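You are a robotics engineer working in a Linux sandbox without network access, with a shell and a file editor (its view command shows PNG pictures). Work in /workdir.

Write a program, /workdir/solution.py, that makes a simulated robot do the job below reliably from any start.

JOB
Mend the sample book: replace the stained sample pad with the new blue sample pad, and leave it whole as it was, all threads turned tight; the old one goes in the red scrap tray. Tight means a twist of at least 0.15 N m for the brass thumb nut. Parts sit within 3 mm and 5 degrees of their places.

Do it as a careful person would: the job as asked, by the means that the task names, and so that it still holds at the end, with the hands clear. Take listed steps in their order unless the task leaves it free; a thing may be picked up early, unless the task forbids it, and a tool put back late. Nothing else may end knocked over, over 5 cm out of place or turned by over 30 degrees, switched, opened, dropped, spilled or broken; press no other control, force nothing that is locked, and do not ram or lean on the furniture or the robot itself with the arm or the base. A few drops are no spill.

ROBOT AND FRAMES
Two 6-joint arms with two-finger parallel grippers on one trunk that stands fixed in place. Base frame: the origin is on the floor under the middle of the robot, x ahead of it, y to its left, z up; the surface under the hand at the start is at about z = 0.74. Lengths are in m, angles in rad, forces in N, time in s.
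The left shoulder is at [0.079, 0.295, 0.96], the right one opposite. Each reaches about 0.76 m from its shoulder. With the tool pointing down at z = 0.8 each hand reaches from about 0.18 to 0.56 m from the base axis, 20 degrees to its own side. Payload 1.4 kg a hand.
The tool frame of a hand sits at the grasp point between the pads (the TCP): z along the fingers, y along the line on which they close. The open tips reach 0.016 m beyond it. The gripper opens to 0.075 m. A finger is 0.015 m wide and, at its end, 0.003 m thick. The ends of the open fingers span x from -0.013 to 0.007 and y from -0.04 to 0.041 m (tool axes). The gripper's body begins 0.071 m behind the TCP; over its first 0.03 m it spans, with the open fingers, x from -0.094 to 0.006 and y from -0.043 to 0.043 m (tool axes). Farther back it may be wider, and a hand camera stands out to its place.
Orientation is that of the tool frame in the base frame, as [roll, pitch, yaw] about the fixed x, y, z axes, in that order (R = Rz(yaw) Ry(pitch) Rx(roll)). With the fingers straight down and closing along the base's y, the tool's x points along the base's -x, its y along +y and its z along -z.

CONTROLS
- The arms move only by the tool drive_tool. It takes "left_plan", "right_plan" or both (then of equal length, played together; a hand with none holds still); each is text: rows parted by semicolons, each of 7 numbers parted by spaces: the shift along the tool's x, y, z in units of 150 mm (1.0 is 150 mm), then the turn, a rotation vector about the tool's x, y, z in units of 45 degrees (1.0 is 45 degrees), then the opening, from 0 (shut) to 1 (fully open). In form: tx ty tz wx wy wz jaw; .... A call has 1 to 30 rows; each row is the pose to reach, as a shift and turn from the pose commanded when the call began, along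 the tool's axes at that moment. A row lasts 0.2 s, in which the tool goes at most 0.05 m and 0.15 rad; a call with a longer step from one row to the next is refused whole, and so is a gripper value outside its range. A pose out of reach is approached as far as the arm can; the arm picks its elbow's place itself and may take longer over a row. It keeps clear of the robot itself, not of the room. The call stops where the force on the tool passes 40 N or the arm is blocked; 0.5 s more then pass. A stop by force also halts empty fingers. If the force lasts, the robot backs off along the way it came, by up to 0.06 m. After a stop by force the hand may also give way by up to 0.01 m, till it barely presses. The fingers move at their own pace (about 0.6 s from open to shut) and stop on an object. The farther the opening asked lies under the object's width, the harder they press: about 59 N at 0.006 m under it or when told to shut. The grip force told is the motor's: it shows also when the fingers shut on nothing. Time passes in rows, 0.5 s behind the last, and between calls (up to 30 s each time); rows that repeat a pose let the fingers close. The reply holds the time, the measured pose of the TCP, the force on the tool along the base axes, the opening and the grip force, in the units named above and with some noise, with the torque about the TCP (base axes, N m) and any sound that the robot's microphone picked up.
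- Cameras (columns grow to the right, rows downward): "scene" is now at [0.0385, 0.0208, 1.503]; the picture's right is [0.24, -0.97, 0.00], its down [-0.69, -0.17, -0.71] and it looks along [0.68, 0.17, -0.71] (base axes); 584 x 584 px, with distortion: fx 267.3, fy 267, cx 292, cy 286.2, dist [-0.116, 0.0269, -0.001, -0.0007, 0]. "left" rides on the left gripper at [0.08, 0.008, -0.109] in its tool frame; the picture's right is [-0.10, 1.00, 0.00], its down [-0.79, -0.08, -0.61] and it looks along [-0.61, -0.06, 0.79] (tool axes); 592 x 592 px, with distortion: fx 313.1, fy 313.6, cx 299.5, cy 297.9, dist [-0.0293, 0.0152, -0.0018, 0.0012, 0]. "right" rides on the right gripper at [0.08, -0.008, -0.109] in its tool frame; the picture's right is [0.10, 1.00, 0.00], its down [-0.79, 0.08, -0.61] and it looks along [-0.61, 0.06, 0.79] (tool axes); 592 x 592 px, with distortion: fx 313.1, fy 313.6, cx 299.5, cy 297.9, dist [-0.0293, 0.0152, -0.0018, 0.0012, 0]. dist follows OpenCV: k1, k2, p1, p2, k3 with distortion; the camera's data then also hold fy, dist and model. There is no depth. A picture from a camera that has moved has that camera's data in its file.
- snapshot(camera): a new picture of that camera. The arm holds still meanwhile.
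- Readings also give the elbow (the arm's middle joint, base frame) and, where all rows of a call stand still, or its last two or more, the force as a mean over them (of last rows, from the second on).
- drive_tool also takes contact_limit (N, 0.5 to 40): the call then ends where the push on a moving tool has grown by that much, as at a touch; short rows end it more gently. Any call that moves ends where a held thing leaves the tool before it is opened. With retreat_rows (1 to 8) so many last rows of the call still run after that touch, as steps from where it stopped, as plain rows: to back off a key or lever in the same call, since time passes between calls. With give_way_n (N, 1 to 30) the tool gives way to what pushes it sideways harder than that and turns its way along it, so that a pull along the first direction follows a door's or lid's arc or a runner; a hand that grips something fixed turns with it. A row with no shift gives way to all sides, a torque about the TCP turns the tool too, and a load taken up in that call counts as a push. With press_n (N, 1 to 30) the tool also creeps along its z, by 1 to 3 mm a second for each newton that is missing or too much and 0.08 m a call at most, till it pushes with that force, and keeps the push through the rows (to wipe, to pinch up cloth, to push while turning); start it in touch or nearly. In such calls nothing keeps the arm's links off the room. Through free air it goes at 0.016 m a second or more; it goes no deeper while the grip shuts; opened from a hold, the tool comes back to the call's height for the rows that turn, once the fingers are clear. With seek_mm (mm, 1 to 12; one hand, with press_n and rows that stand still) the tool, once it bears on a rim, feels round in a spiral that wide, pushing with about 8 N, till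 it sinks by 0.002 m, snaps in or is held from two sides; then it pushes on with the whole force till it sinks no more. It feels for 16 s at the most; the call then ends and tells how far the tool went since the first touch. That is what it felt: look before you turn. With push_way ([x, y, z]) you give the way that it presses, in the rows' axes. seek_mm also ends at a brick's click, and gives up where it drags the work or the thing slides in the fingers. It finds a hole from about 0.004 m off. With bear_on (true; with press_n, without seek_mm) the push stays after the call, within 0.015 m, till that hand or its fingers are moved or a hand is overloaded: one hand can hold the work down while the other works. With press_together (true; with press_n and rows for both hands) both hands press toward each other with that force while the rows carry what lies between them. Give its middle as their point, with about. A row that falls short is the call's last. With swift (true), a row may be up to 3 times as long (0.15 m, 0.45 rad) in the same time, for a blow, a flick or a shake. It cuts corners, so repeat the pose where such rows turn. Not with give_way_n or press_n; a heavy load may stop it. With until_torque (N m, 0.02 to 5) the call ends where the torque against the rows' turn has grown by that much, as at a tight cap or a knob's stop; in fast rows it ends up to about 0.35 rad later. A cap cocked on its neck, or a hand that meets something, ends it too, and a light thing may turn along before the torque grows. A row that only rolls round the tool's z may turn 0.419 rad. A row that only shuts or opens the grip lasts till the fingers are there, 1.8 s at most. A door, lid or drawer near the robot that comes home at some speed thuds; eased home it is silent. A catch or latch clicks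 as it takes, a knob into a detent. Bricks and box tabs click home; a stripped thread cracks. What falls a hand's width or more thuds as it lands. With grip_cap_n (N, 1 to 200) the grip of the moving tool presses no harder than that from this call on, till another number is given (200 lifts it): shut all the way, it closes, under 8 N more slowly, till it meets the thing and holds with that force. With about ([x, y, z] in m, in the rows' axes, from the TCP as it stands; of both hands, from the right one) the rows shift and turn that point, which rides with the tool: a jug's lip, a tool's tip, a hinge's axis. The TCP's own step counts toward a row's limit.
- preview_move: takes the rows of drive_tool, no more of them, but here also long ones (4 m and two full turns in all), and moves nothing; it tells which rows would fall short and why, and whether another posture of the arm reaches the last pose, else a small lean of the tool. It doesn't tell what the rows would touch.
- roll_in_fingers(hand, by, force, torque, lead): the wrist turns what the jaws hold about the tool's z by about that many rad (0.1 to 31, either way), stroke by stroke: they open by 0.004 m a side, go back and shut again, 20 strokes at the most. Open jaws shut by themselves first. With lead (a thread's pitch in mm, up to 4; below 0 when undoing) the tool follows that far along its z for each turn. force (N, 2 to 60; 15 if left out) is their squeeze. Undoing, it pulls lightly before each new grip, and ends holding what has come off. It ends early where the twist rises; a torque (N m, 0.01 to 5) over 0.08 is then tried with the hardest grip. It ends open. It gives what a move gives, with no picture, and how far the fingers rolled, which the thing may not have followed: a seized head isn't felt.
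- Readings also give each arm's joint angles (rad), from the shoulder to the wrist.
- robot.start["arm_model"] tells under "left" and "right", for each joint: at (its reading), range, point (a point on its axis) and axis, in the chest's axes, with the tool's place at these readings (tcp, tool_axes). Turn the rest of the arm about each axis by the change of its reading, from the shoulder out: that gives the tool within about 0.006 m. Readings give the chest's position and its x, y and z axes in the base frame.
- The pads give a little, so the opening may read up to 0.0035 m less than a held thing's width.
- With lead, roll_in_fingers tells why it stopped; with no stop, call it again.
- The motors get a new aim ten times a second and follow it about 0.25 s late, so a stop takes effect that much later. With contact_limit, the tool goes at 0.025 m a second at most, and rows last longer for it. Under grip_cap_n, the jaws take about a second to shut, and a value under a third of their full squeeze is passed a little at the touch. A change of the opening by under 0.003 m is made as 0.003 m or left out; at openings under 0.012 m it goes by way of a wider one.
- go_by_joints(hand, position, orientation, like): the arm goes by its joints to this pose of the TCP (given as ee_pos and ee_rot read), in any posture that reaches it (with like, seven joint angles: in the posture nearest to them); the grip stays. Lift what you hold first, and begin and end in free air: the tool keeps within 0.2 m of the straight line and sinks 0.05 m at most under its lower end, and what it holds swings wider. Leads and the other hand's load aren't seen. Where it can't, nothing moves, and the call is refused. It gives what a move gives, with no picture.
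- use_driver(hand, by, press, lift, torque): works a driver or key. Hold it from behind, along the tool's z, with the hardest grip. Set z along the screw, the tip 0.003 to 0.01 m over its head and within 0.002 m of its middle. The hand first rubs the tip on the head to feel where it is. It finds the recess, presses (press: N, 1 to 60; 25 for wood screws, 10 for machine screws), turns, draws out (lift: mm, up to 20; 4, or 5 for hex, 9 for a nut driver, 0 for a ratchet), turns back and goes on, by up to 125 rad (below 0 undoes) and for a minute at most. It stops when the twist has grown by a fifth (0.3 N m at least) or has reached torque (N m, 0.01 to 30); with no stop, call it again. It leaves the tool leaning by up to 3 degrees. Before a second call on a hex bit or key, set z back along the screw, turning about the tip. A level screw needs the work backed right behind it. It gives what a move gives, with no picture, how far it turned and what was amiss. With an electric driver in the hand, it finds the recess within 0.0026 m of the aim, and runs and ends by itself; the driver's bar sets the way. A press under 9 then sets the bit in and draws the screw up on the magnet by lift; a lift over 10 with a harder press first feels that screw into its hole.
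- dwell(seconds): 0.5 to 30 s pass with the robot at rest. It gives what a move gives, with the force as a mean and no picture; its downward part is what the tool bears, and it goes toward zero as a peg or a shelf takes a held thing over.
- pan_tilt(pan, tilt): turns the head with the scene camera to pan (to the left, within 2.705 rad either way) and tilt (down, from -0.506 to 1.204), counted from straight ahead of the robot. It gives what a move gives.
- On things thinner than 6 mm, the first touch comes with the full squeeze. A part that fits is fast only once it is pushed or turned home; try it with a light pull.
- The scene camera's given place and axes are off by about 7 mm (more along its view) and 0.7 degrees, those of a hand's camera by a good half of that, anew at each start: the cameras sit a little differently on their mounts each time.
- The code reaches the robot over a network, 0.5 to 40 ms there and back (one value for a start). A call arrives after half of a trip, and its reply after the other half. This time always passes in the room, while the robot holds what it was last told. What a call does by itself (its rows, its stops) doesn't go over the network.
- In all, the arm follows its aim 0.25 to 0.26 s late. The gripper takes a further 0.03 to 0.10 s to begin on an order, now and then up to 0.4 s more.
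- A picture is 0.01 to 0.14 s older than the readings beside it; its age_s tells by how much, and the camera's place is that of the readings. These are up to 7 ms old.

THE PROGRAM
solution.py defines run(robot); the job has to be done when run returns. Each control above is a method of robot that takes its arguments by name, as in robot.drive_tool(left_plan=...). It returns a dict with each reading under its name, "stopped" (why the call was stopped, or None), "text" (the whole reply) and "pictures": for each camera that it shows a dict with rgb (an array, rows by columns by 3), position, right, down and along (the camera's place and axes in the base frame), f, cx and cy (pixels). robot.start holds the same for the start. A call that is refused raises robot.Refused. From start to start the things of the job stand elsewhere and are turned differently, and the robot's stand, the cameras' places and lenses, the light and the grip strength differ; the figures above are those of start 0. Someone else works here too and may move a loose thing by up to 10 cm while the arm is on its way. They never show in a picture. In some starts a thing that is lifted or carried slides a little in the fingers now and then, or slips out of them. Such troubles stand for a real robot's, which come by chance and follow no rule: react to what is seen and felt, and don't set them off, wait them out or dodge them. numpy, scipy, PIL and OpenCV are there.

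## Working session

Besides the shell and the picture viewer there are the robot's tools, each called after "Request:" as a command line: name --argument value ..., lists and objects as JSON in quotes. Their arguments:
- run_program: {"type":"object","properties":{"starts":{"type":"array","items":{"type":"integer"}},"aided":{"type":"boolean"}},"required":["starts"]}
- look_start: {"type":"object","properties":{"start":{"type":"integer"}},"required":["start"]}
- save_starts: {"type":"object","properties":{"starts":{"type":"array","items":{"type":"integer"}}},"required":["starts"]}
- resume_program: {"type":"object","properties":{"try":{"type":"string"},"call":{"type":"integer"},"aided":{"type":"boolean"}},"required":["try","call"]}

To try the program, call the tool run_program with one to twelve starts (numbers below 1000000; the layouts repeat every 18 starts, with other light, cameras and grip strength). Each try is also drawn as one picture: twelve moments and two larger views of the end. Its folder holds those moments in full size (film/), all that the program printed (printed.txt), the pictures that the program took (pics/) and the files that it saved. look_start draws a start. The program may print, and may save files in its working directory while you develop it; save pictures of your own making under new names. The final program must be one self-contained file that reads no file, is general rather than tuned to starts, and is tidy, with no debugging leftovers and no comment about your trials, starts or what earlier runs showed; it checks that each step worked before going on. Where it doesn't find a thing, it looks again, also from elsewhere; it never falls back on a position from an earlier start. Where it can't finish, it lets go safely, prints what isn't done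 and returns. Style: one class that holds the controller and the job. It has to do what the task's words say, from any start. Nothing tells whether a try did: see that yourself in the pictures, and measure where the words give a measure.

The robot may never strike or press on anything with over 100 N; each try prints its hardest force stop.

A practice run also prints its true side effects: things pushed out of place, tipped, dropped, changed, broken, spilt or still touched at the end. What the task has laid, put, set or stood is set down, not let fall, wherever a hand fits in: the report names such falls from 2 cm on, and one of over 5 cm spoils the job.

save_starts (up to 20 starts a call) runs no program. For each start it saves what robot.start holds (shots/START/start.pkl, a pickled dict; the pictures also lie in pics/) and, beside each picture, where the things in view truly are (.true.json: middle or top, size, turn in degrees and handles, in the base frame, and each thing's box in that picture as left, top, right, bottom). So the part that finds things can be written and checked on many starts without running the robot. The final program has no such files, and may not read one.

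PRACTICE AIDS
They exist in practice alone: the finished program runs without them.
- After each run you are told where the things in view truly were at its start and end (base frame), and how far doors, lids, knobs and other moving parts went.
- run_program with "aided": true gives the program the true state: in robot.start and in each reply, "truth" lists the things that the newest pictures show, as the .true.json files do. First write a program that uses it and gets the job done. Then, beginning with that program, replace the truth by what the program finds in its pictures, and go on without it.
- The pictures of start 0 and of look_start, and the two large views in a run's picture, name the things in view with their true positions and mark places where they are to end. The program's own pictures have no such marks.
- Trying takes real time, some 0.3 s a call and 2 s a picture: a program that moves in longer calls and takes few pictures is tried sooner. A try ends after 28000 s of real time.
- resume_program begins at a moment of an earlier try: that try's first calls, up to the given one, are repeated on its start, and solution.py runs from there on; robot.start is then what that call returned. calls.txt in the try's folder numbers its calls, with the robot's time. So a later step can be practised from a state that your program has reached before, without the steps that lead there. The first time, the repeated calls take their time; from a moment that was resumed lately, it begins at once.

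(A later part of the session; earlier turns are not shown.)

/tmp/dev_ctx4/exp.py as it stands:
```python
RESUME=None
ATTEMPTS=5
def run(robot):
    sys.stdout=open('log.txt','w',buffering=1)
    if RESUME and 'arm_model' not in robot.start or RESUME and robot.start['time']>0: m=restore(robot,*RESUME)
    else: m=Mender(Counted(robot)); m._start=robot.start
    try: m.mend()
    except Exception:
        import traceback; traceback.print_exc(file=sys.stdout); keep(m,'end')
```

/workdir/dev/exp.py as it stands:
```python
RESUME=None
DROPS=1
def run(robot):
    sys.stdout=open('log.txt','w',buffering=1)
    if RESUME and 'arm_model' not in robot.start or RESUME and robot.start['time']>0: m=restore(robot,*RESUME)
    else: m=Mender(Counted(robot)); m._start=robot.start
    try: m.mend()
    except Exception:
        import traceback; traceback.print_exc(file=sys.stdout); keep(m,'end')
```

```bash
cd /workdir; wc -l dev/p*.py dev/dbg.py dev/exp.py; cat dev/p1_geom.py
```

```text
  176 dev/p1_geom.py
  291 dev/p2_vis.py
  237 dev/p2b_find.py
  616 dev/p3_ctl.py
  442 dev/p4_job.py
  106 dev/dbg.py
    9 dev/exp.py
 1877 total
"""Mend the sample book: swap its stained pad for the new blue one.

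The left arm does the work. The scene camera tells roughly where things lie; the
hand camera, calibrated against the fingers and the book, places them exactly by
fitting their edges. The arm is soft, so it presses by aiming beyond what it touches.

Poses are 4 x 4 matrices. The frame of a thing sits in the middle of its underside,
with x along its length and, for the parts of the book, +y toward the posts.
"""
from collections import namedtuple
from contextlib import suppress
from functools import cache
from itertools import combinations, islice, product
from types import SimpleNamespace as Record

import cv2
import numpy as np
from numpy.linalg import inv, norm
from scipy.optimize import least_squares
from scipy.spatial.transform import Rotation

ATTEMPTS = 22
TABLE = 0.74
OPEN = 0.075                        # the widest opening of the jaws
TIP = 0.016                         # how far the fingertips reach beyond the TCP
CAMERA_BOX = ((0, -0.035, -0.16), (0.097, 0.035, -0.096))
STIFFNESS = np.array([80, 80, 80, 10, 10, 10])      # of the joints, in N m per rad
SWING = 1.18                        # how far an arm turns about its base before it meets the trunk
COVER = (0.075, 0.029, 0.008)       # half length, half width, thickness
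PAD = (0.074, 0.028, 0.012)
TRAY = (0.12, 0.085, 0.03)
TRAY_WALL = 0.004
BOARD = (0.1, 0.05, 0.012)
STRIPE = 0.011                      # where a pad's plain binding strip begins
PAD_SEAT = 0.032                    # heights in the book
COVER_SEAT = 0.044
NUT_SEAT = 0.052
POST_TOP = 0.060
POSTS = np.array([[-0.05, 0.016, 0.0], [0.05, 0.016, 0.0]])
NUT_RADIUS, NUT_HEIGHT = 0.0121, 0.014
NUT_PROFILE = ((0.007, 0), (0.0123, 0.0035), (0.0123, 0.0125), (0.0105, 0.014))    # radius and height
THREAD = 0.005                      # how far a nut travels on its post
LEAD = 0.0008 / (2 * np.pi)         # and how far for each rad
FLAT = np.pi / 6                    # from one flat of a nut to the next
STROKE = 7 * FLAT                   # the longest roll of the wrist
TIGHT, TIGHT_ENOUGH = 0.32, 0.25    # twists in N m, well over the 0.15 that is asked
# A finger's outline as its camera sees it (tool axes, y counted from the pad).
FINGER = np.array([[-38.1, 1.3, -21.9], [-16.8, -0.1, 1.8], [-4.6, 0, 16], [6.0, 0, 16],
                   [6.2, 2.7, 16], [6.6, 7.3, -11.4], [6.8, 14.3, -28.75]]) / 1000
PLAIN, LIGHT, DARK, YELLOW, BLUE, RUDDY = range(6)  # kinds of edge, by what lies on their inner side
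PIECE = 8                           # points in one piece of an edge
AREA = ((0.15, 0.85), (-0.45, 0.8)) # the part of the room that is searched and mapped
CELL = 0.004
# Colours: ranges of pinkness, warmth and lightness, counted from the table's.
MAT = ((-0.1, 0.02), (-0.4, 0.2), (-3, 0.5))
WOOD = ((0.2, 0.36), (0.05, 0.7), (-3, 0.2))
LABEL = ((0.07, 0.18), (-0.15, 0.25), (-0.15, 3))
NAVY = ((0.1, 0.28), (-1.2, -0.14), (-3, 3))
OCHRE = ((0.0, 0.16), (0.25, 0.9), (-3, 3))
GREEN = ((-0.7, -0.1), (-0.3, 0.3), (-3, 3))
BRASS = ((-0.5, -0.03), (0.35, 2), (-3, 3))
RED = ((0.45, 1.5), (-0.1, 1.2), (-3, 3))
Patch = namedtuple("Patch", "half y0 y1 z colour")     # a level rectangle of one colour on a thing


# ---------------------------------------------------------------- poses

def frame(place=(0, 0, 0), turn=(0, 0, 0)):
    pose = np.eye(4)
    pose[:3, :3] = cv2.Rodrigues(np.array(turn, float))[0]
    pose[:3, 3] = place
    return pose


def upright(place, yaw):
    return frame(place, (0, 0, yaw))


def shifted(pose, by):
    return frame(by) @ pose


def raised(pose, by):
    return shifted(pose, (0, 0, by))


def withdrawn(hand, by):
    """A hand's pose raised as steeply as is possible without moving along the line of its jaws."""
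    up = (0, 0, 1) - hand[2, 1] * hand[:3, 1]
    return shifted(hand, by * up / norm(up))


def at_height(pose, z):
    return raised(pose, z - pose[2, 3])


def levelled(pose, z=None):
    return upright((*pose[:2, 3], pose[2, 3] if z is None else z), yaw_of(pose))


def apart(a, b):
    return norm((a - b)[:2, 3])


def apply(pose, points):
    return np.asarray(points, float) @ pose[:3, :3].T + pose[:3, 3]


def twist(pose):
    return np.r_[pose[:3, 3], Rotation.from_matrix(pose[:3, :3]).as_rotvec()]


def yaw_of(pose):
    return np.arctan2(pose[1, 0], pose[0, 0])


def tilt_of(pose):
    return np.arccos(np.clip(pose[2, 2], -1, 1))


def wrap(angle):
    return (angle + np.pi) % (2 * np.pi) - np.pi


def hand_pose(place, heading, pitch=0.0):
    """Fingers down, the camera looking toward heading; pitch swings them that way."""
    return upright(place, heading) @ frame(turn=(0, np.pi - pitch, 0))


def heading_of(hand):
    return np.arctan2(-hand[0, 1], hand[1, 1])


# ---------------------------------------------------------------- the arm's geometry

def arm_geometry(start, side):
    """Axes, lengths and limits of an arm in the base frame, the joints of both counted the same way round."""
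    model, used = start["arm_model"][side], [0, 1, 3, 4, 5, 6]
    signs = np.ones(6) if side == "left" else np.array([-1, 1, 1, 1, -1, -1])
    chest = np.array(start["chest position"])
    points, axes = np.array(model["point"])[used] + chest, np.array(model["axis"])[used] * signs[:, None]
    tool = frame(model["tcp"] + chest, Rotation.from_matrix(np.array(model["tool_axes"]).T).as_rotvec())
    wrist = points[5] + axes[5] * ((points[4] - points[5]) @ axes[5])
    arm = Record(side=side, points=points, axes=axes, at=np.array(model["at"])[used] * signs, tool=tool,
                 limits=np.sort(np.array(model["range"])[used] * signs[:, None]), wrist=apply(inv(tool), wrist),
                 base=np.r_[points[0, :2], points[1, 2]], out=norm((points[1] - points[0])[:2]),
                 upper=norm(points[2] - points[1]), fore=norm(points[3] - points[2]),
                 link=norm(wrist - points[3]), zero=np.zeros(6))
    arm.zero = arm.at - joints_for(arm, tool)[0]
    arm.limits[0] = -SWING, SWING
    return arm


def tool_for(arm, joints):
    pose = np.eye(4)
    for point, axis, angle in zip(arm.points, arm.axes, joints - arm.at):
        pose = pose @ frame(point, axis * angle) @ frame(-point)
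    return pose @ arm.tool


def joints_for(arm, tool):
    """The joint angles for a tool pose, and the reach that is left over."""
    wrist = apply(tool, arm.wrist) - arm.base
    bearing = np.arctan2(wrist[1], wrist[0])
    axes = upright((0, 0, 0), -bearing)[:3, :3] @ tool[:3, :3]
    slope = np.pi - np.arctan2(axes[0, 2], -axes[2, 2])
    out = norm(wrist[:2]) - arm.out - arm.link * np.sin(slope)
    up = wrist[2] - arm.link * np.cos(slope)
    span = np.hypot(out, up)
    elbow = np.arccos(np.clip((span ** 2 - arm.upper ** 2 - arm.fore ** 2) / (2 * arm.upper * arm.fore), -1, 1))
    shoulder = np.arctan2(out, up) - np.arctan2(arm.fore * np.sin(elbow), arm.upper + arm.fore * np.cos(elbow))
    joints = [-bearing, shoulder, elbow, slope - shoulder - elbow,
              np.arcsin(np.clip(axes[1, 2], -1, 1)), np.arctan2(-axes[1, 0], axes[1, 1])]
    return joints + arm.zero, arm.upper + arm.fore - span
```

```bash
cd /workdir; cat dev/p3_ctl.py | head -420
```

```text
class Setback(Exception):
    """A step didn't go as it should."""


class Mender:
    """The controller of the arms, and the job."""

    def __init__(self, robot):
        self.robot = robot
        self.state = robot.start
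        self.right, self.left = arm_geometry(robot.start, "right"), arm_geometry(robot.start, "left")
        for arm in (self.right, self.left):
            self.arm = arm                                      # the arm at work
            arm.errors, arm.shift = np.zeros(6), np.zeros(3)    # true minus read joint angles, and place
            arm.sent = self.reading()                           # the pose commanded, as the robot counts it
            arm.aim = self.reading()                            # the true pose that is meant by it
            arm.jaw, arm.push = OPEN, 0.0
            arm.mount = inv(arm.sent) @ view_of(robot.start["pictures"][arm.side]).pose
            arm.calibrated = False
        nut = (NUT_RADIUS, NUT_RADIUS, NUT_HEIGHT)
        self.nuts = [thing_of(name, nut, nut_model, coat(nut, BRASS, 0.009), hold=0.0025, least_share=0.22, most_tilt=0.5)
                     for name in ("first nut", "second nut")]
        self.cover = thing_of("cover", COVER, cover_model, hold=0.0005, seat=COVER_SEAT, patches=[
            Patch(0.075, 0.002, 0.029, 0.008, WOOD), Patch(0.05, -0.023, -0.001, 0.008, LABEL)])
        self.green = thing_of("green pad", PAD, None, coat(PAD, GREEN, 0.012), seat=PAD_SEAT - PAD[2])
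        self.old = thing_of("stained pad", PAD, pale_pad_model, coat(PAD, OCHRE, 0.008))
        self.new = thing_of("blue pad", PAD, blue_pad_model, coat(PAD, NAVY, 0.008), floors=(BOARD[2], 0.0))
        self.tray = thing_of("scrap tray", TRAY, tray_model, coat(TRAY, RED, 0.004, 0.026), blocks=tray_walls())
        self.board = thing_of("board", BOARD, None, coat(BOARD, OCHRE, 0.009))
        self.book = thing_of("book", (*COVER[:2], NUT_SEAT + THREAD + NUT_HEIGHT), None, None)
        self.things = [self.book, self.tray, self.board, self.new, self.old, self.cover, *self.nuts]
        self.note_book([self.green, self.old, self.cover], {0, 1})
        self.held, self.load = None, None       # the thing that is carried, and its pose in the hand
        self.free, self.inland = None, None     # maps of AREA: the bare table, and the distance to its edge
        self.home, self.bench = None, None      # where the book lay, and where it is worked on
        self.screwed = [0.0, 0.0]               # how far the fingers have turned each nut down
        self.scrapped, self.tight = False, False

    def note_book(self, stack, posts):
        """Record which parts are in the book now, and which posts have their nuts."""
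        self.stack, self.posts = stack, set(posts)
        part = stack[-1]
        top = part.seat + part.size[2]
        self.book.shape = book_model(top, sorted(posts))
        self.book.patches = [patch._replace(z=patch.z + part.seat) for patch in part.patches]
        self.book.blocks = [block(*COVER[:2], top)] + [
            block(NUT_RADIUS, NUT_RADIUS, self.book.size[2], place) if post in posts else block(0.004, 0.004, POST_TOP, place)
            for post, place in enumerate(POSTS)]
        self.book.hold = top - 0.018
        for fitted in stack + [self.nuts[post] for post in posts]:
            fitted.pose, fitted.astray = None, False

    # ------------------------------------------------------------ the hand's pose

    def read(self, name):
        return self.state[f"{self.arm.side}_{name}"]

    def reading(self):
        return frame(self.read("ee_pos"), Rotation.from_euler("xyz", self.read("ee_rot")).as_rotvec())

    def corrected(self, reading, errors, shift):
        joints = joints_for(self.arm, reading)[0]
        return shifted(tool_for(self.arm, joints + errors) @ inv(tool_for(self.arm, joints)) @ reading, shift)

    def hand(self):
        """The true pose of the hand, as far as it is known."""
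        return self.corrected(self.reading(), self.arm.errors, self.arm.shift)

    def bearing(self, pose):
        return np.arctan2(pose[1, 3] - self.arm.base[1], pose[0, 3] - self.arm.base[0])

    def ahead(self, bearing, distance, height=0.0):
        return np.r_[self.arm.base[:2] + distance * np.array([np.cos(bearing), np.sin(bearing)]), TABLE + height]

    def nearer(self, pose, by):
        bearing = self.bearing(pose)
        return shifted(pose, (-by * np.cos(bearing), -by * np.sin(bearing), 0))

    def reachable(self, pose, margin=0.06):
        joints, spare = joints_for(self.arm, shifted(pose, -self.arm.shift))
        joints = joints - self.arm.errors
        low, high = self.arm.limits.T
        return spare > 0.006 + margin / 10 and (joints > low + margin).all() and (joints < high - margin).all()

    def within_reach(self, pose, spare):
        """A pose drawn in until the arm has reach to spare: with the elbow straight, its readings can't be trusted."""
        arm = self.arm
        for _ in range(3):
            joints, left_over = joints_for(arm, shifted(pose, -arm.shift))
            excess = joints[0] - np.clip(joints[0], 0.05 - SWING, SWING - 0.05)
            pose = upright(arm.base, excess) @ frame(-arm.base) @ self.nearer(pose, max(0, spare - left_over))
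        return pose

    def others(self, thing):
        return [other for other in self.things if other.pose is not None and other is not thing]

    def bulk(self):
        """Points that fill the hand and its load."""
        between = points_in([apply(self.load, corners_of(self.held))]) if self.held else hand_bulk(0)
        return np.vstack([hand_bulk(OPEN), between])

    def ground(self, points):
        return np.max([top_under(other, points) for other in self.others(None)], 0)

    def room_for(self, poses, but=None, bulk=None):
        """The least distance from the hand and its load, at these poses, to the things on the table."""
        bulk = self.bulk() if bulk is None else bulk
        points = np.vstack([apply(pose, bulk) for pose in poses])
        points = points[points[:, 2] < TABLE + 0.12]
        return min([gap_to(other, points).min(initial=1) for other in self.others(but) if other is not self.board] + [1])

    def possible(self, pose, thing, opening=None):
        """Whether the hand can come down on a thing, or with it, to pose."""
        if not (pose[2, 2] < -0.45 and self.reachable(pose) and self.reachable(raised(pose, 0.02))):
            return False
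        bulk = hand_bulk(min(OPEN, 2 * thing.size[1] + 0.021) if opening is None else opening)
        bulk = bulk.clip(None, (1, 1, TIP - 0.01))      # the fingertips may touch what lies beneath
        return (apply(pose, bulk)[:, 2].min() > TABLE + 0.001
                and self.room_for([pose, withdrawn(pose, 0.015)], thing, bulk) > 0.003)

    # ------------------------------------------------------------ moving

    def command_for(self, pose):
        """What to ask of the robot, within its joints' limits, for the hand to be at pose and push as it should."""
        arm = self.arm
        joints = joints_for(arm, shifted(self.within_reach(pose, 0.009), -arm.shift))[0]
        if arm.push:
            levers = [(tool_for(arm, joints + step) - tool_for(arm, joints))[2, 3] / 1e-4 for step in np.eye(6) * 1e-4]
            joints = joints - arm.push * np.array(levers) / STIFFNESS
        low, high = arm.limits.T
        return tool_for(arm, np.clip(joints - arm.errors, low + 0.03, high - 0.03))

    def drive(self, path, **options):
        """Send the hand along a path of true poses."""
        arm, poses = self.arm, [self.arm.sent]
        for pose in path:
            start, goal = poses[-1], self.command_for(pose)
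            change = twist(inv(start) @ goal)
            poses += [goal] if norm(change[:3]) < 0.045 and norm(change[3:]) < 0.145 else self.path(start, goal)
        for first in range(1, len(poses), 22):
            part, units = poses[first:first + 22], np.repeat([0.15, np.pi / 4], 3)
            rows = [np.r_[twist(inv(arm.sent) @ pose) / units, arm.jaw / OPEN] for pose in part]
            plan = "; ".join(" ".join(f"{value:.6f}" for value in row) for row in rows)
            self.state = self.robot.drive_tool(**{arm.side + "_plan": plan}, **options)
            arm.sent = part[-1]
            lag = twist(inv(arm.sent) @ self.reading())
            if self.state["stopped"] or norm(lag[:3]) + 0.1 * norm(lag[3:]) > 0.045 + 0.003 * arm.push:
                arm.sent, arm.aim, arm.push = self.reading(), self.hand(), 0.0
                reason, self.state = self.state["stopped"], self.robot.dwell(seconds=1)
                self.check_load()
                raise Setback(f"the {arm.side} arm stopped short: {reason or 'it was held back'}")
        arm.aim = path[-1]
        self.check_load()

    def check_load(self):
        thing = self.held
        if thing and self.read("opening") < thing.size[1]:
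            thing.pose, thing.astray, self.held = self.hand() @ self.load, True, None
            raise Setback(f"the {thing.name} slipped out of the fingers")

    def path(self, start, goal, step=0.025, turn=0.13):
        """A straight line, on which the wrist turns the way that its joints allow."""
        a, b = joints_for(self.arm, start)[0], joints_for(self.arm, goal)[0]
        change = b - a
        swing = abs(change[5] - change[0]) + abs(change[1:4].sum()) + abs(change[4])
        swing += abs(change[0]) * max(norm(start[:2, 2]), norm(goal[:2, 2]))
        count = int(np.ceil(max(norm((goal - start)[:3, 3]) / step, swing / turn, 1)))
        poses = []
        for share in np.arange(1, count) / count:
            pose = tool_for(self.arm, a + share * change)
            pose[:3, 3] = start[:3, 3] + share * (goal - start)[:3, 3]
            poses.append(pose)
        return poses + [goal]

    def move(self, *goals, step=0.025):
        starts = (self.arm.aim,) + goals
        self.drive([pose for a, b in zip(starts, goals) for pose in self.path(a, b, step)])

    def travel(self, goal):
        """Go up, over and down to goal, no higher than what is in the way demands."""
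        for height in TABLE + np.arange(0.05, 0.16, 0.008):
            a, b = (at_height(pose, max(pose[2, 3], height)) for pose in (self.arm.aim, goal))
            if self.room_for([a] + self.path(a, b)) > 0.014:
                break
        self.move(a, a, b, b, goal, step=0.02)

    def skim(self, *corners):
        """A path past corners on which the hand and its load just clear the table and the things on it."""
        line = [corners[0]] + [pose for a, b in zip(corners, corners[1:]) for pose in self.path(a, b, 0.012)]
        bulk, heights = self.bulk(), []
        for pose in line:
            points = apply(pose, bulk)
            heights.append(pose[2, 3] + (self.ground(points) + 0.015 - points[:, 2]).max())
        return [at_height(pose, max(heights[max(0, index - 1):index + 2])) for index, pose in enumerate(line)]

    def carry(self, goal):
        """Take the load to goal by the lowest of several ways."""
        start, way = self.arm.aim, (goal - self.arm.aim)[:3, 3]
        line = self.path(start, goal)
        aside = np.cross(way, (0, 0, 1)) / 3
        vias = [shifted(goal, -way), shifted(start, way)] + [shifted(line[len(line) // 2], by) for by in (aside, -aside)]
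        routes = [self.skim(start, goal)] + [self.skim(start, via, goal) for via in vias if self.reachable(via)
                                             and self.over_table(via[None, :3, 3], 0.09)[0]]
        route = min(routes, key=lambda route: sum((pose @ self.load)[2, 3] - TABLE for pose in route))
        self.move(route[0], *route, route[-1], goal, step=0.0125)

    def settle(self, goal, within=(0.0007, 0.0007, 0.001), tries=6):
        """Aim off until the hand, which friction holds back, has come to goal."""
        for _ in range(tries):
            miss = (goal - self.hand())[:3, 3]
            if (np.abs(miss) < within).all():
                break
            lead = (self.arm.aim - goal)[:3, 3] + miss * (0.7, 0.7, 0.9)
            self.move(shifted(goal, lead.clip((-0.016, -0.016, -0.008), 0.016)))

    def go(self, goal):
        self.move(goal, step=0.008)
        self.settle(goal)

    def set_jaws(self, opening, force=200):
        self.arm.jaw = opening
        self.drive([self.arm.aim], grip_cap_n=force)

    def bear_down(self, force):
        for self.arm.push in np.linspace(self.arm.push, force, 4)[1:]:
            self.drive([self.arm.aim])

    def park(self):
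        bearing = 0.25 * np.sign(self.arm.base[1])
        self.travel(hand_pose(self.ahead(bearing, 0.24, 0.2), bearing))

    def use(self, arm):
        if arm is not self.arm:
            self.park()
            self.arm = arm

    # ------------------------------------------------------------ looking

    def hand_view(self):
        side = self.arm.side
        view = view_of(self.robot.snapshot(camera=side)["pictures"][side])
        view.hand = self.hand()
        view.pose = view.hand @ self.arm.mount
        view.hidden = hull_mask(view, view.hand, gripper_solids(self.read("opening")))
        return view

    def view_past_load(self):
        """A picture that also tells how the held thing sits in the fingers now."""
        view, thing = self.hand_view(), self.held
        play = np.array([0.003, 0.001, 0.001, 0.003, 0.04, 0.01])
        doubts = [doubt_of(0.002, 0.0003, 0.002, 0.001)] if thing in self.nuts else [
            np.diag(play ** 2), np.diag((play * (2.5, 1, 5, 1, 2.5, 1)) ** 2)]
        fits = [fit_edges(view, view.hand @ self.load, thing.shape, doubt) for doubt in doubts]
        fit = fits[-1] if fits[-1].share > fits[0].share + 0.04 else fits[0]
        if fit.share < 0.7 * thing.least_share:
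            raise Setback(f"the {thing.name} has shifted in the fingers")
        self.load = inv(view.hand) @ fit.pose
        view.hidden |= hull_mask(view, fit.pose, [corners_of(thing)])
        return view

    def doubt_about(self, thing):
        """How far off a thing that lies level may be seen; a nut is too small to show its height."""
        if not self.arm.calibrated:
            return doubt_of(0.006, 0.007, 0.045, 0.06, (0, 0, thing.hold))
        if thing in self.nuts:
            return doubt_of(0.004, 0.0003, 0.002, 0.001)
        if thing is self.tray:
            return doubt_of(0.012, 0.002, 0.01, 0.05)
        if thing is self.book and self.cover not in self.stack:
            return doubt_of(0.004, 0.0005, 0.004, 0.04, (0, 0, thing.hold))
        return doubt_of(0.004, 0.002, 0.01, 0.04, (0, 0, thing.hold))

    def track(self, thing, view=None):
        """Refine the pose of a thing that should still lie where it was."""
        guess = levelled(thing.pose, TABLE) if thing is self.book else thing.pose
        fit = fit_edges(view or self.hand_view(), guess, thing.shape, self.doubt_about(thing))
        if fit.share < 0.8 * thing.least_share:
            raise Setback(f"the {thing.name} isn't where it was")
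        thing.pose = fit.pose

    def recognise(self, thing, view):
        """Find a thing anywhere near its last place in a close picture; False if it isn't there."""
        grid = grid_over(thing.pose[:2, 3, None] + (-0.2, 0.2))
        guesses = [match.pose for floor in thing.floors for match in self.matches_in([view], thing, grid, floor)[:2]]
        fits = [fit_edges(view, guess, thing.shape, self.doubt_about(thing)) for guess in guesses + [thing.pose]]
        if thing.size == PAD:
            guesses = [right_way_round(view, fit.pose, PAD[2]) for fit in fits if fit.share > 0.15]
            fits = [fit_edges(view, guess, thing.shape, doubt) for guess in guesses
                    for doubt in (self.doubt_about(thing), doubt_of(0.005, 0.005, 0.1, 0.05))]
        fits = [fit for fit in fits if fit.share > thing.least_share]
        if fits:
            thing.pose = max(fits, key=lambda fit: fit.share * fit.count).pose
            if thing is self.book and self.cover not in self.stack and thing.pose[:, 0] @ self.bench[:, 0] < 0:
                thing.pose = thing.pose @ upright((0, 0, 0), np.pi)     # an open book has the same edges both ways
        return bool(fits)

    def make_out(self, thing, views):
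        """Find a thing that is astray near its last place, in pictures from several sides; False if it isn't there."""
        pose, fill = fit_solid([self.without_twins(view, thing) for view in views], thing, self.over_table)
        print('    solid', thing.name, f'{fill:.2f}', (apply(pose, (0, 0, thing.size[2] / 2)) * 1e3).round(1), f'{np.degrees(yaw_of(pose)):.0f} {np.degrees(tilt_of(pose)):.0f}'); keep_views(self, thing, views)  #DBG
        if fill < 0.42:
            return False
        if thing in self.nuts:
            thing.pose = resting_nut(pose, views)
            return True
        if pose[2, 2] < 0:
            pose = pose @ frame((0, 0, thing.size[2]), (0, np.pi, 0))
        doubt = doubt_of(0.004, 0.004, 0.08, 0.04)
        fits = [[fit_edges(view, pose @ upright((0, 0, 0), yaw), thing.shape, doubt) for view in views] for yaw in (0, np.pi)]
        fit = max(max(fits, key=lambda group: sum(fit.count for fit in group)), key=lambda fit: fit.share * fit.count)
        if fit.share > thing.least_share:
            thing.pose = fit.pose
        return fit.share > thing.least_share

    def viewpoint(self, thing, side=0.0, pitch=None, distance=None):
        """A pose from which the camera has a thing in full view, with the hand clear of everything."""
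        top = raised(thing.pose, thing.patches[0].z)
        back = frame((0, 0, -(distance or 0.025 + (3 if thing.astray else 2) * thing.size[1])))
        for lean in [0.3, 0.2] * thing.astray + [0, 0.1, 0.2, 0.3, 0.4, 0.5, 0.6] if pitch is None else [pitch]:
            pose = hand_pose(top[:3, 3], self.bearing(top) + side, lean) @ back
            if self.reachable(pose, 0.15):
                break
        pose = self.within_reach(pose, 0.02)
        while self.room_for([pose]) < 0.02:
            pose = self.within_reach(raised(pose, 0.005), 0.02)
        return pose

    def look_at(self, thing, side=0.0):
        self.travel(self.viewpoint(thing, side))
        if self.arm.jaw < OPEN:
            self.set_jaws(OPEN)
        return self.hand_view()

    def inspect(self, thing):
        for _ in range(3):
            before = thing.pose
            if thing.astray:
                found = self.make_out(thing, [self.look_at(thing, side) for side in (-1.5, 0, 1.5)])
            else:
                found = self.recognise(thing, self.look_at(thing))
            if apart(before, thing.pose) < 0.04:
                break
        return found

    def survey(self):
        """Look over the table from above, and map where it is bare."""
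        grid, views, outward = grid_over(AREA), [], np.sign(self.arm.base[1])
        free = np.zeros(grid.shape[:2], bool)
        for bearing, pitch in ((-0.8, 0.15), (-0.55, 0.45), (-0.25, 0.15), (0.05, 0.45), (0.25, 0.15)):
            self.travel(hand_pose(self.ahead(outward * bearing, 0.29, 0.3), outward * bearing, pitch))
            views.append(self.hand_view())
            colours, seen = top_view(views[-1], grid)
            free |= seen & (cv2.blur(likeness(colours, MAT), (3, 3)) > 0.5)
        self.free = cv2.morphologyEx(free.astype(np.uint8), cv2.MORPH_OPEN, np.ones((5, 5), np.uint8))
        table = cv2.fillConvexPoly(self.free.copy(), cv2.convexHull(cv2.findNonZero(self.free)), 1)
        self.inland = cv2.distanceTransform(table, cv2.DIST_L2, 5) * CELL
        return views

    def over_table(self, points, margin=0.006):
        return sample(self.inland, cells_of(points)) > margin

    def without_twins(self, view, thing):
        """A view in which the other things that have a thing's colours count as hidden."""
        twins = [(self.board, self.board.pose)] if thing is self.old else []
        if thing in self.nuts:
            twins = [(nut, self.book.pose @ frame(POSTS[post] + (0, 0, NUT_SEAT + 0.001)) if post in self.posts else nut.pose)
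                     for post, nut in enumerate(self.nuts) if nut is not thing]
        solids = [apply(pose, corners_of(twin)) for twin, pose in twins if pose is not None]
        solids = [corners for corners in solids if apply(inv(view.pose), corners)[:, 2].min() > 0.02]
        return Record(**{**vars(view), "hidden": view.hidden | hull_mask(view, np.eye(4), solids)})

    def matches_in(self, views, thing, grid=None, floor=None):
        grid = (grid_over(AREA) if grid is None else grid) + (0, 0, thing.floors[0] if floor is None else floor)
        matches = [match for view in views for match in spot(self.without_twins(view, thing), thing, grid, self.over_table(grid))]
        return sorted(matches, key=lambda match: -match.score)

    def find(self, thing):
        """Look closely at a thing; if it isn't there, search the table for it."""
        if thing.pose is not None and self.inspect(thing):
            return
        tried, last = [], thing.pose
        for match in self.matches_in(self.survey(), thing):
            if len(tried) < 4 and all(apart(match.pose, pose) > 0.04 for pose in tried):
                tried.append(match.pose)
                thing.pose = match.pose
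                if self.inspect(thing):
                    return
        thing.pose = None if last is None else levelled(last, TABLE)
        thing.astray = not thing.astray and thing not in (self.book, self.tray)     # look the other way next time
        raise Setback(f"the {thing.name} can't be found")

    def calibrate_mount(self):
        """Find where the camera sits on the hand, from the outline of the open fingers."""
        for turn in (0, 0.8, -1.6):
            self.move(self.arm.aim @ upright((0, 0, 0), turn))
            view = self.hand_view()
            view.pose, view.hidden = self.arm.mount, None
            fit = fit_edges(view, np.eye(4), finger_model(self.read("opening")), doubt_of(0.004, 0.005, 0.006, 0.006))
            if fit.share > 0.6:
                self.arm.mount = inv(fit.pose) @ self.arm.mount
                return
        raise Setback(f"the {self.arm.side} camera doesn't see its fingers")

    def calibrate_joints(self, thing):
        """Look at a thing that lies on the table from several sides and solve for the joints' errors."""
        arm, sights, place = self.arm, [], levelled(thing.pose, TABLE)
        for side, pitch, distance in ((-1.4, 0, 0.06), (-0.7, 0.35, 0.09), (0, 0, 0.06), (0, 0.5, 0.06),
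                                      (0.7, 0.35, 0.09), (1.4, 0, 0.06)):
            self.travel(self.viewpoint(thing, side, pitch, distance))
            view = self.hand_view()
            doubt = doubt_of(0.008, 0.005, 0.04, 0.06, (inv(place) @ view.hand)[:3, 3])
            fit = fit_edges(view, thing.pose, thing.shape, doubt)
            if fit.share > 0.45 and fit.count > 22:
                held = inv(fit.pose) @ view.hand
                noise = 4 * inv(fit.firmness) + doubt_of(0.0008, 0.0005, 0.004, 0.003, held[:3, 3])
                sights.append((self.reading(), held, np.linalg.cholesky(inv(noise)).T))
        if len(sights) < 4:
            raise Setback(f"the {thing.name} wasn't seen well from all sides")

        def unpack(values):
```

```bash
cd /workdir; sed -n 420,620p dev/p3_ctl.py
```

```text
        def unpack(values):
            return values[:6], values[6:9], place @ upright((*values[9:11], 0), values[11])

        def misfit(values):
            errors, shift, pose = unpack(values)
            terms = [weight @ twist(inv(pose) @ self.corrected(read, errors, shift) @ inv(held))
                     for read, held, weight in sights]
            drift = (self.corrected(middle, errors, shift) - middle)[:3, 3]
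            return np.concatenate(terms + [values / spread, drift / 0.003])

        middle = hand_pose(self.ahead(0, 0.35, 0.2), 0)
        spread = np.array([0.01, 0.015, 0.025, 0.05, 0.03, 0.08, 0.03, 0.03, 0.003, 0.03, 0.03, 0.1])
        solution = least_squares(misfit, np.zeros(12), x_scale=spread, loss="soft_l1", f_scale=2)
        if solution.cost > 150:
            raise Setback(f"the views of the {thing.name} don't agree")
        arm.errors, arm.shift, thing.pose = unpack(solution.x)
        arm.aim, arm.calibrated = self.corrected(arm.sent, arm.errors, arm.shift), True
        print('calib', len(sights), np.degrees(arm.errors).round(2), solution.x[6:].round(4), solution.cost)  #DBG

    # ------------------------------------------------------------ handling

    def free_spots(self, thing, near, yaws):
        """Poses on the bare table that leave room round a thing, the nearest first."""
        grid, free = grid_over(AREA), self.free.copy()
        length, width, _ = thing.size
        if thing is self.book:
            free[gap_to(thing, grid) < 0.03] = 1
        for other in self.others(thing):
            free[gap_to(other, grid) < (0.035 if other is self.book else 0.005)] = 0
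        room = cv2.distanceTransform(free, cv2.DIST_L2, 5) * CELL - width - 0.025
        places = grid[::3, ::3][room[::3, ::3] > 0]
        for place in places[np.argsort(norm(places - near, axis=1))]:
            for yaw in yaws:
                pose = upright(place, yaw)
                ends = apply(pose, np.outer((-1, 1), (length - width / 2, 0, 0)))
                if sample(room, cells_of(ends)).min() > 0:
                    yield pose

    def rest_spots(self, thing):
        """Where a part can wait: the pads between the arms, the others on the outer side."""
        near = np.array([0.34, -0.02, TABLE]) if thing.size == PAD else self.ahead(0.2, 0.28)
        return list(islice(self.free_spots(thing, near, np.pi / 4 * np.array([-2, 2, -3, 1, -1, 3, 0, 4])), 400))

    def choose_grip(self, thing, goals, grips=grips_on):
        """The first grip that the hand can take and bring to one of goals, with that goal; or None."""
        for grip in grips(thing):
            if self.possible(thing.pose @ grip, thing):
                for goal in goals:
                    if self.possible(goal @ grip, thing) and self.reachable(raised(goal @ grip, 0.04)):
                        return grip, goal
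        return None

    def reach_for(self, thing, grip, width):
        """Come down on a thing, correcting by sight, until it is between the fingers."""
        above = withdrawn(thing.pose @ grip, 0.03)
        if apart(self.arm.aim, above) > 0.012 or norm(twist(inv(self.arm.aim) @ above)[3:]) > 0.3:
            self.travel(above)
        self.arm.jaw = min(OPEN, width + 0.021)
        for _ in range(3):
            if tilt_of(thing.pose) < thing.most_tilt:
                self.track(thing)
            goal = thing.pose @ grip
            if norm((goal - self.hand())[:3, 3]) < 0.002:
                break
            if (self.hand() - goal)[2, 3] > 0.012:
                self.move(withdrawn(goal, norm((self.arm.aim - goal)[:3, 3])), goal, step=0.008)
            self.settle(goal)
        if (self.hand() - goal)[2, 3] > 0.005 + 0.01 * abs(goal[2, 1]):
            raise Setback(f"the fingers didn't get down to the {thing.name}")

    def shut_on(self, width, force=200):
        self.set_jaws(0, force)
        if abs(self.read("opening") - width + 0.001) > 0.004:
            raise Setback("the fingers didn't get a proper grip")

    def close_on(self, thing, grip, width, force=200):
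        self.reach_for(thing, grip, width)
        self.shut_on(width, force)

    def take_up(self, thing, pose):
        """Count a gripped thing as carried; the fingers have centred it between them."""
        load = inv(self.hand()) @ pose
        load[1, 3] = 0
        self.held, self.load, thing.pose = thing, load, None

    def pick(self, thing, grip):
        """Lift a thing a little, and see that it sits well in the fingers."""
        self.close_on(thing, grip, 2 * thing.size[1])
        place = thing.pose
        self.take_up(thing, place)
        before = self.load
        self.move(raised(self.arm.aim, 0.018), step=0.006)
        if tilt_of(place) < thing.most_tilt:
            self.view_past_load()
        if tilt_of(place) < 0.1 and (self.load - before)[2, 3] > 0.004:
            self.set_down(place)
            raise Setback(f"the {thing.name} slid toward the fingertips")

    def let_go(self):
        """Stop bearing down, and open the fingers."""
        if self.held:
            self.held.pose, self.held = self.hand() @ self.load, None
        if self.arm.push:
            self.bear_down(0)
        elif (self.hand() - self.arm.aim)[2, 3] > 0.002:
            self.move(at_height(self.arm.aim, self.hand()[2, 3] - 0.001), step=0.005)
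        self.set_jaws(min(OPEN, self.read("opening") + 0.021))

    def set_down(self, goal, onto=None):
        """Lower the held thing to goal until it bears, and let go; goal moves with the thing onto."""
        thing = self.held
        self.carry(raised(goal @ inv(self.load), 0.04 if onto is self.tray else 0.015))
        if onto:
            relative = inv(onto.pose) @ goal
            self.track(onto, self.view_past_load())
            goal = levelled(onto.pose @ relative)
        pose = goal @ inv(self.load)
        self.settle(at_height(pose, self.hand()[2, 3]), (0.002, 0.002, 0.005))
        for depth in (0.002, 0.006, 0.01):
            self.move(at_height(shifted(pose, (self.arm.aim - pose)[:3, 3]), pose[2, 3] - depth), step=0.004)
            if (self.hand() - self.arm.aim)[2, 3] > 0.0045:
                break
        self.let_go()
        thing.pose = shifted(goal, (thing.pose - goal)[:3, 3] * (1, 1, 0))
        self.move(raised(self.arm.aim, 0.035), step=0.01)

    def put_aside(self):
        """Lay the held thing on a free spot or, failing that, on what lies under it."""
        thing, here = self.held, self.hand() @ self.load
        corners = apply(here, corners_of(thing))
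        beneath = raised(here, (self.ground(corners) - corners[:, 2]).max())
        self.set_down(next((goal for goal in self.rest_spots(thing) if self.possible(goal @ inv(self.load), thing)), beneath))

    def rake(self, thing):
        """Reach over a thing with shut fingers and draw its nearer end toward the robot."""
        length, width, _ = thing.size
        end, side = np.sign(apply(inv(thing.pose), self.arm.base)[:2])
        for share, pitch, roll in product((0.5, 0.8), np.arange(0, 1.06, 0.07), (1, -1)):
            tip = thing.pose @ frame((end * share * length, -side * (width + 0.008 + 0.012 * pitch), 0.003))
            pose = hand_pose(tip[:3, 3], self.bearing(tip), pitch) @ frame((0, 0, -TIP), (0, 0, roll * np.pi / 2))
            if self.possible(pose, thing, 0):
                break
        else:
            raise Setback(f"the {thing.name} lies out of reach")
        relative = inv(thing.pose) @ pose
        self.travel(raised(pose, thing.size[2] + 0.02))
        self.track(thing)
        pose = shifted(pose, (thing.pose @ relative - pose)[:3, 3])
        self.set_jaws(0)
        self.go(pose)
        for by in (0.02, 0.04, 0.06):
            lead = (self.arm.aim - self.hand())[2, 3]
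            self.move(raised(self.nearer(pose, by), np.clip(lead, -0.006, 0.01)), step=0.004)
        self.move(raised(self.nearer(self.hand(), -0.006), 0.04), step=0.008)

    def drag_clear(self, thing):
        """Press the shut fingers on a thing and draw it away from what hems it in; False if they can't get at it."""
        body = apply(thing.pose, points_in([corners_of(thing)]))
        tip = apply(thing.pose, (0, 0, thing.size[2] / 2))
        tip[2] = min(tip[2] + thing.size[2] / 2 / max(abs(thing.pose[2, 2]), 0.01), body[:, 2].max())
        ways = np.array([0, 1, -1, 2, -2, 3, -3, 4]) * np.pi / 4
        poses = (hand_pose(tip, self.bearing(frame(tip)) + way, lean) @ upright((0, 0, -TIP), way + roll / 1.5)
                 for lean, way, roll in product((0, 0.25, 0.45), ways, ways))
        pose = next((pose for pose in poses if self.possible(pose, thing, 0)), None)
        if pose is None:
            return False

        def merit(by):
            room = sum(min(0.04, self.room_for([frame(share * by)], thing, body)) for share in (0.3, 1))
            return room - 0.1 * norm(tip + by - self.ahead(self.bearing(pose) / 2, 0.33))

        by = max((apply(upright((0, 0, 0), way), (0.035, 0, 0)) for way in np.arange(24) * np.pi / 12), key=merit)
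        self.travel(raised(pose, 0.025))
        self.set_jaws(0)
        self.go(raised(pose, 0.002))
        self.move(raised(self.arm.aim, -0.002))
        self.bear_down(5)
        for _ in range(3):
            self.move(at_height(shifted(self.arm.aim, 0.45 * by), self.hand()[2, 3]), step=0.003)
            show(self, '   drag')  #DBG
        self.move(self.hand(), step=0.005)
        self.bear_down(0)
        self.move(raised(self.arm.aim, 0.04), step=0.008)
        thing.pose = shifted(thing.pose, by)
        return True

    def plan_carry(self, thing, goals):
        """Find a thing, bring it where it can be gripped, and choose a grip and one of the poses that goals() gives."""
        for _ in range(6):
            self.find(thing)
            choice = self.choose_grip(thing, goals())
            if choice:
                return choice
            if not self.drag_clear(thing):
                self.rake(thing)
        raise Setback(f"the {thing.name} can't be gripped where it lies")
```

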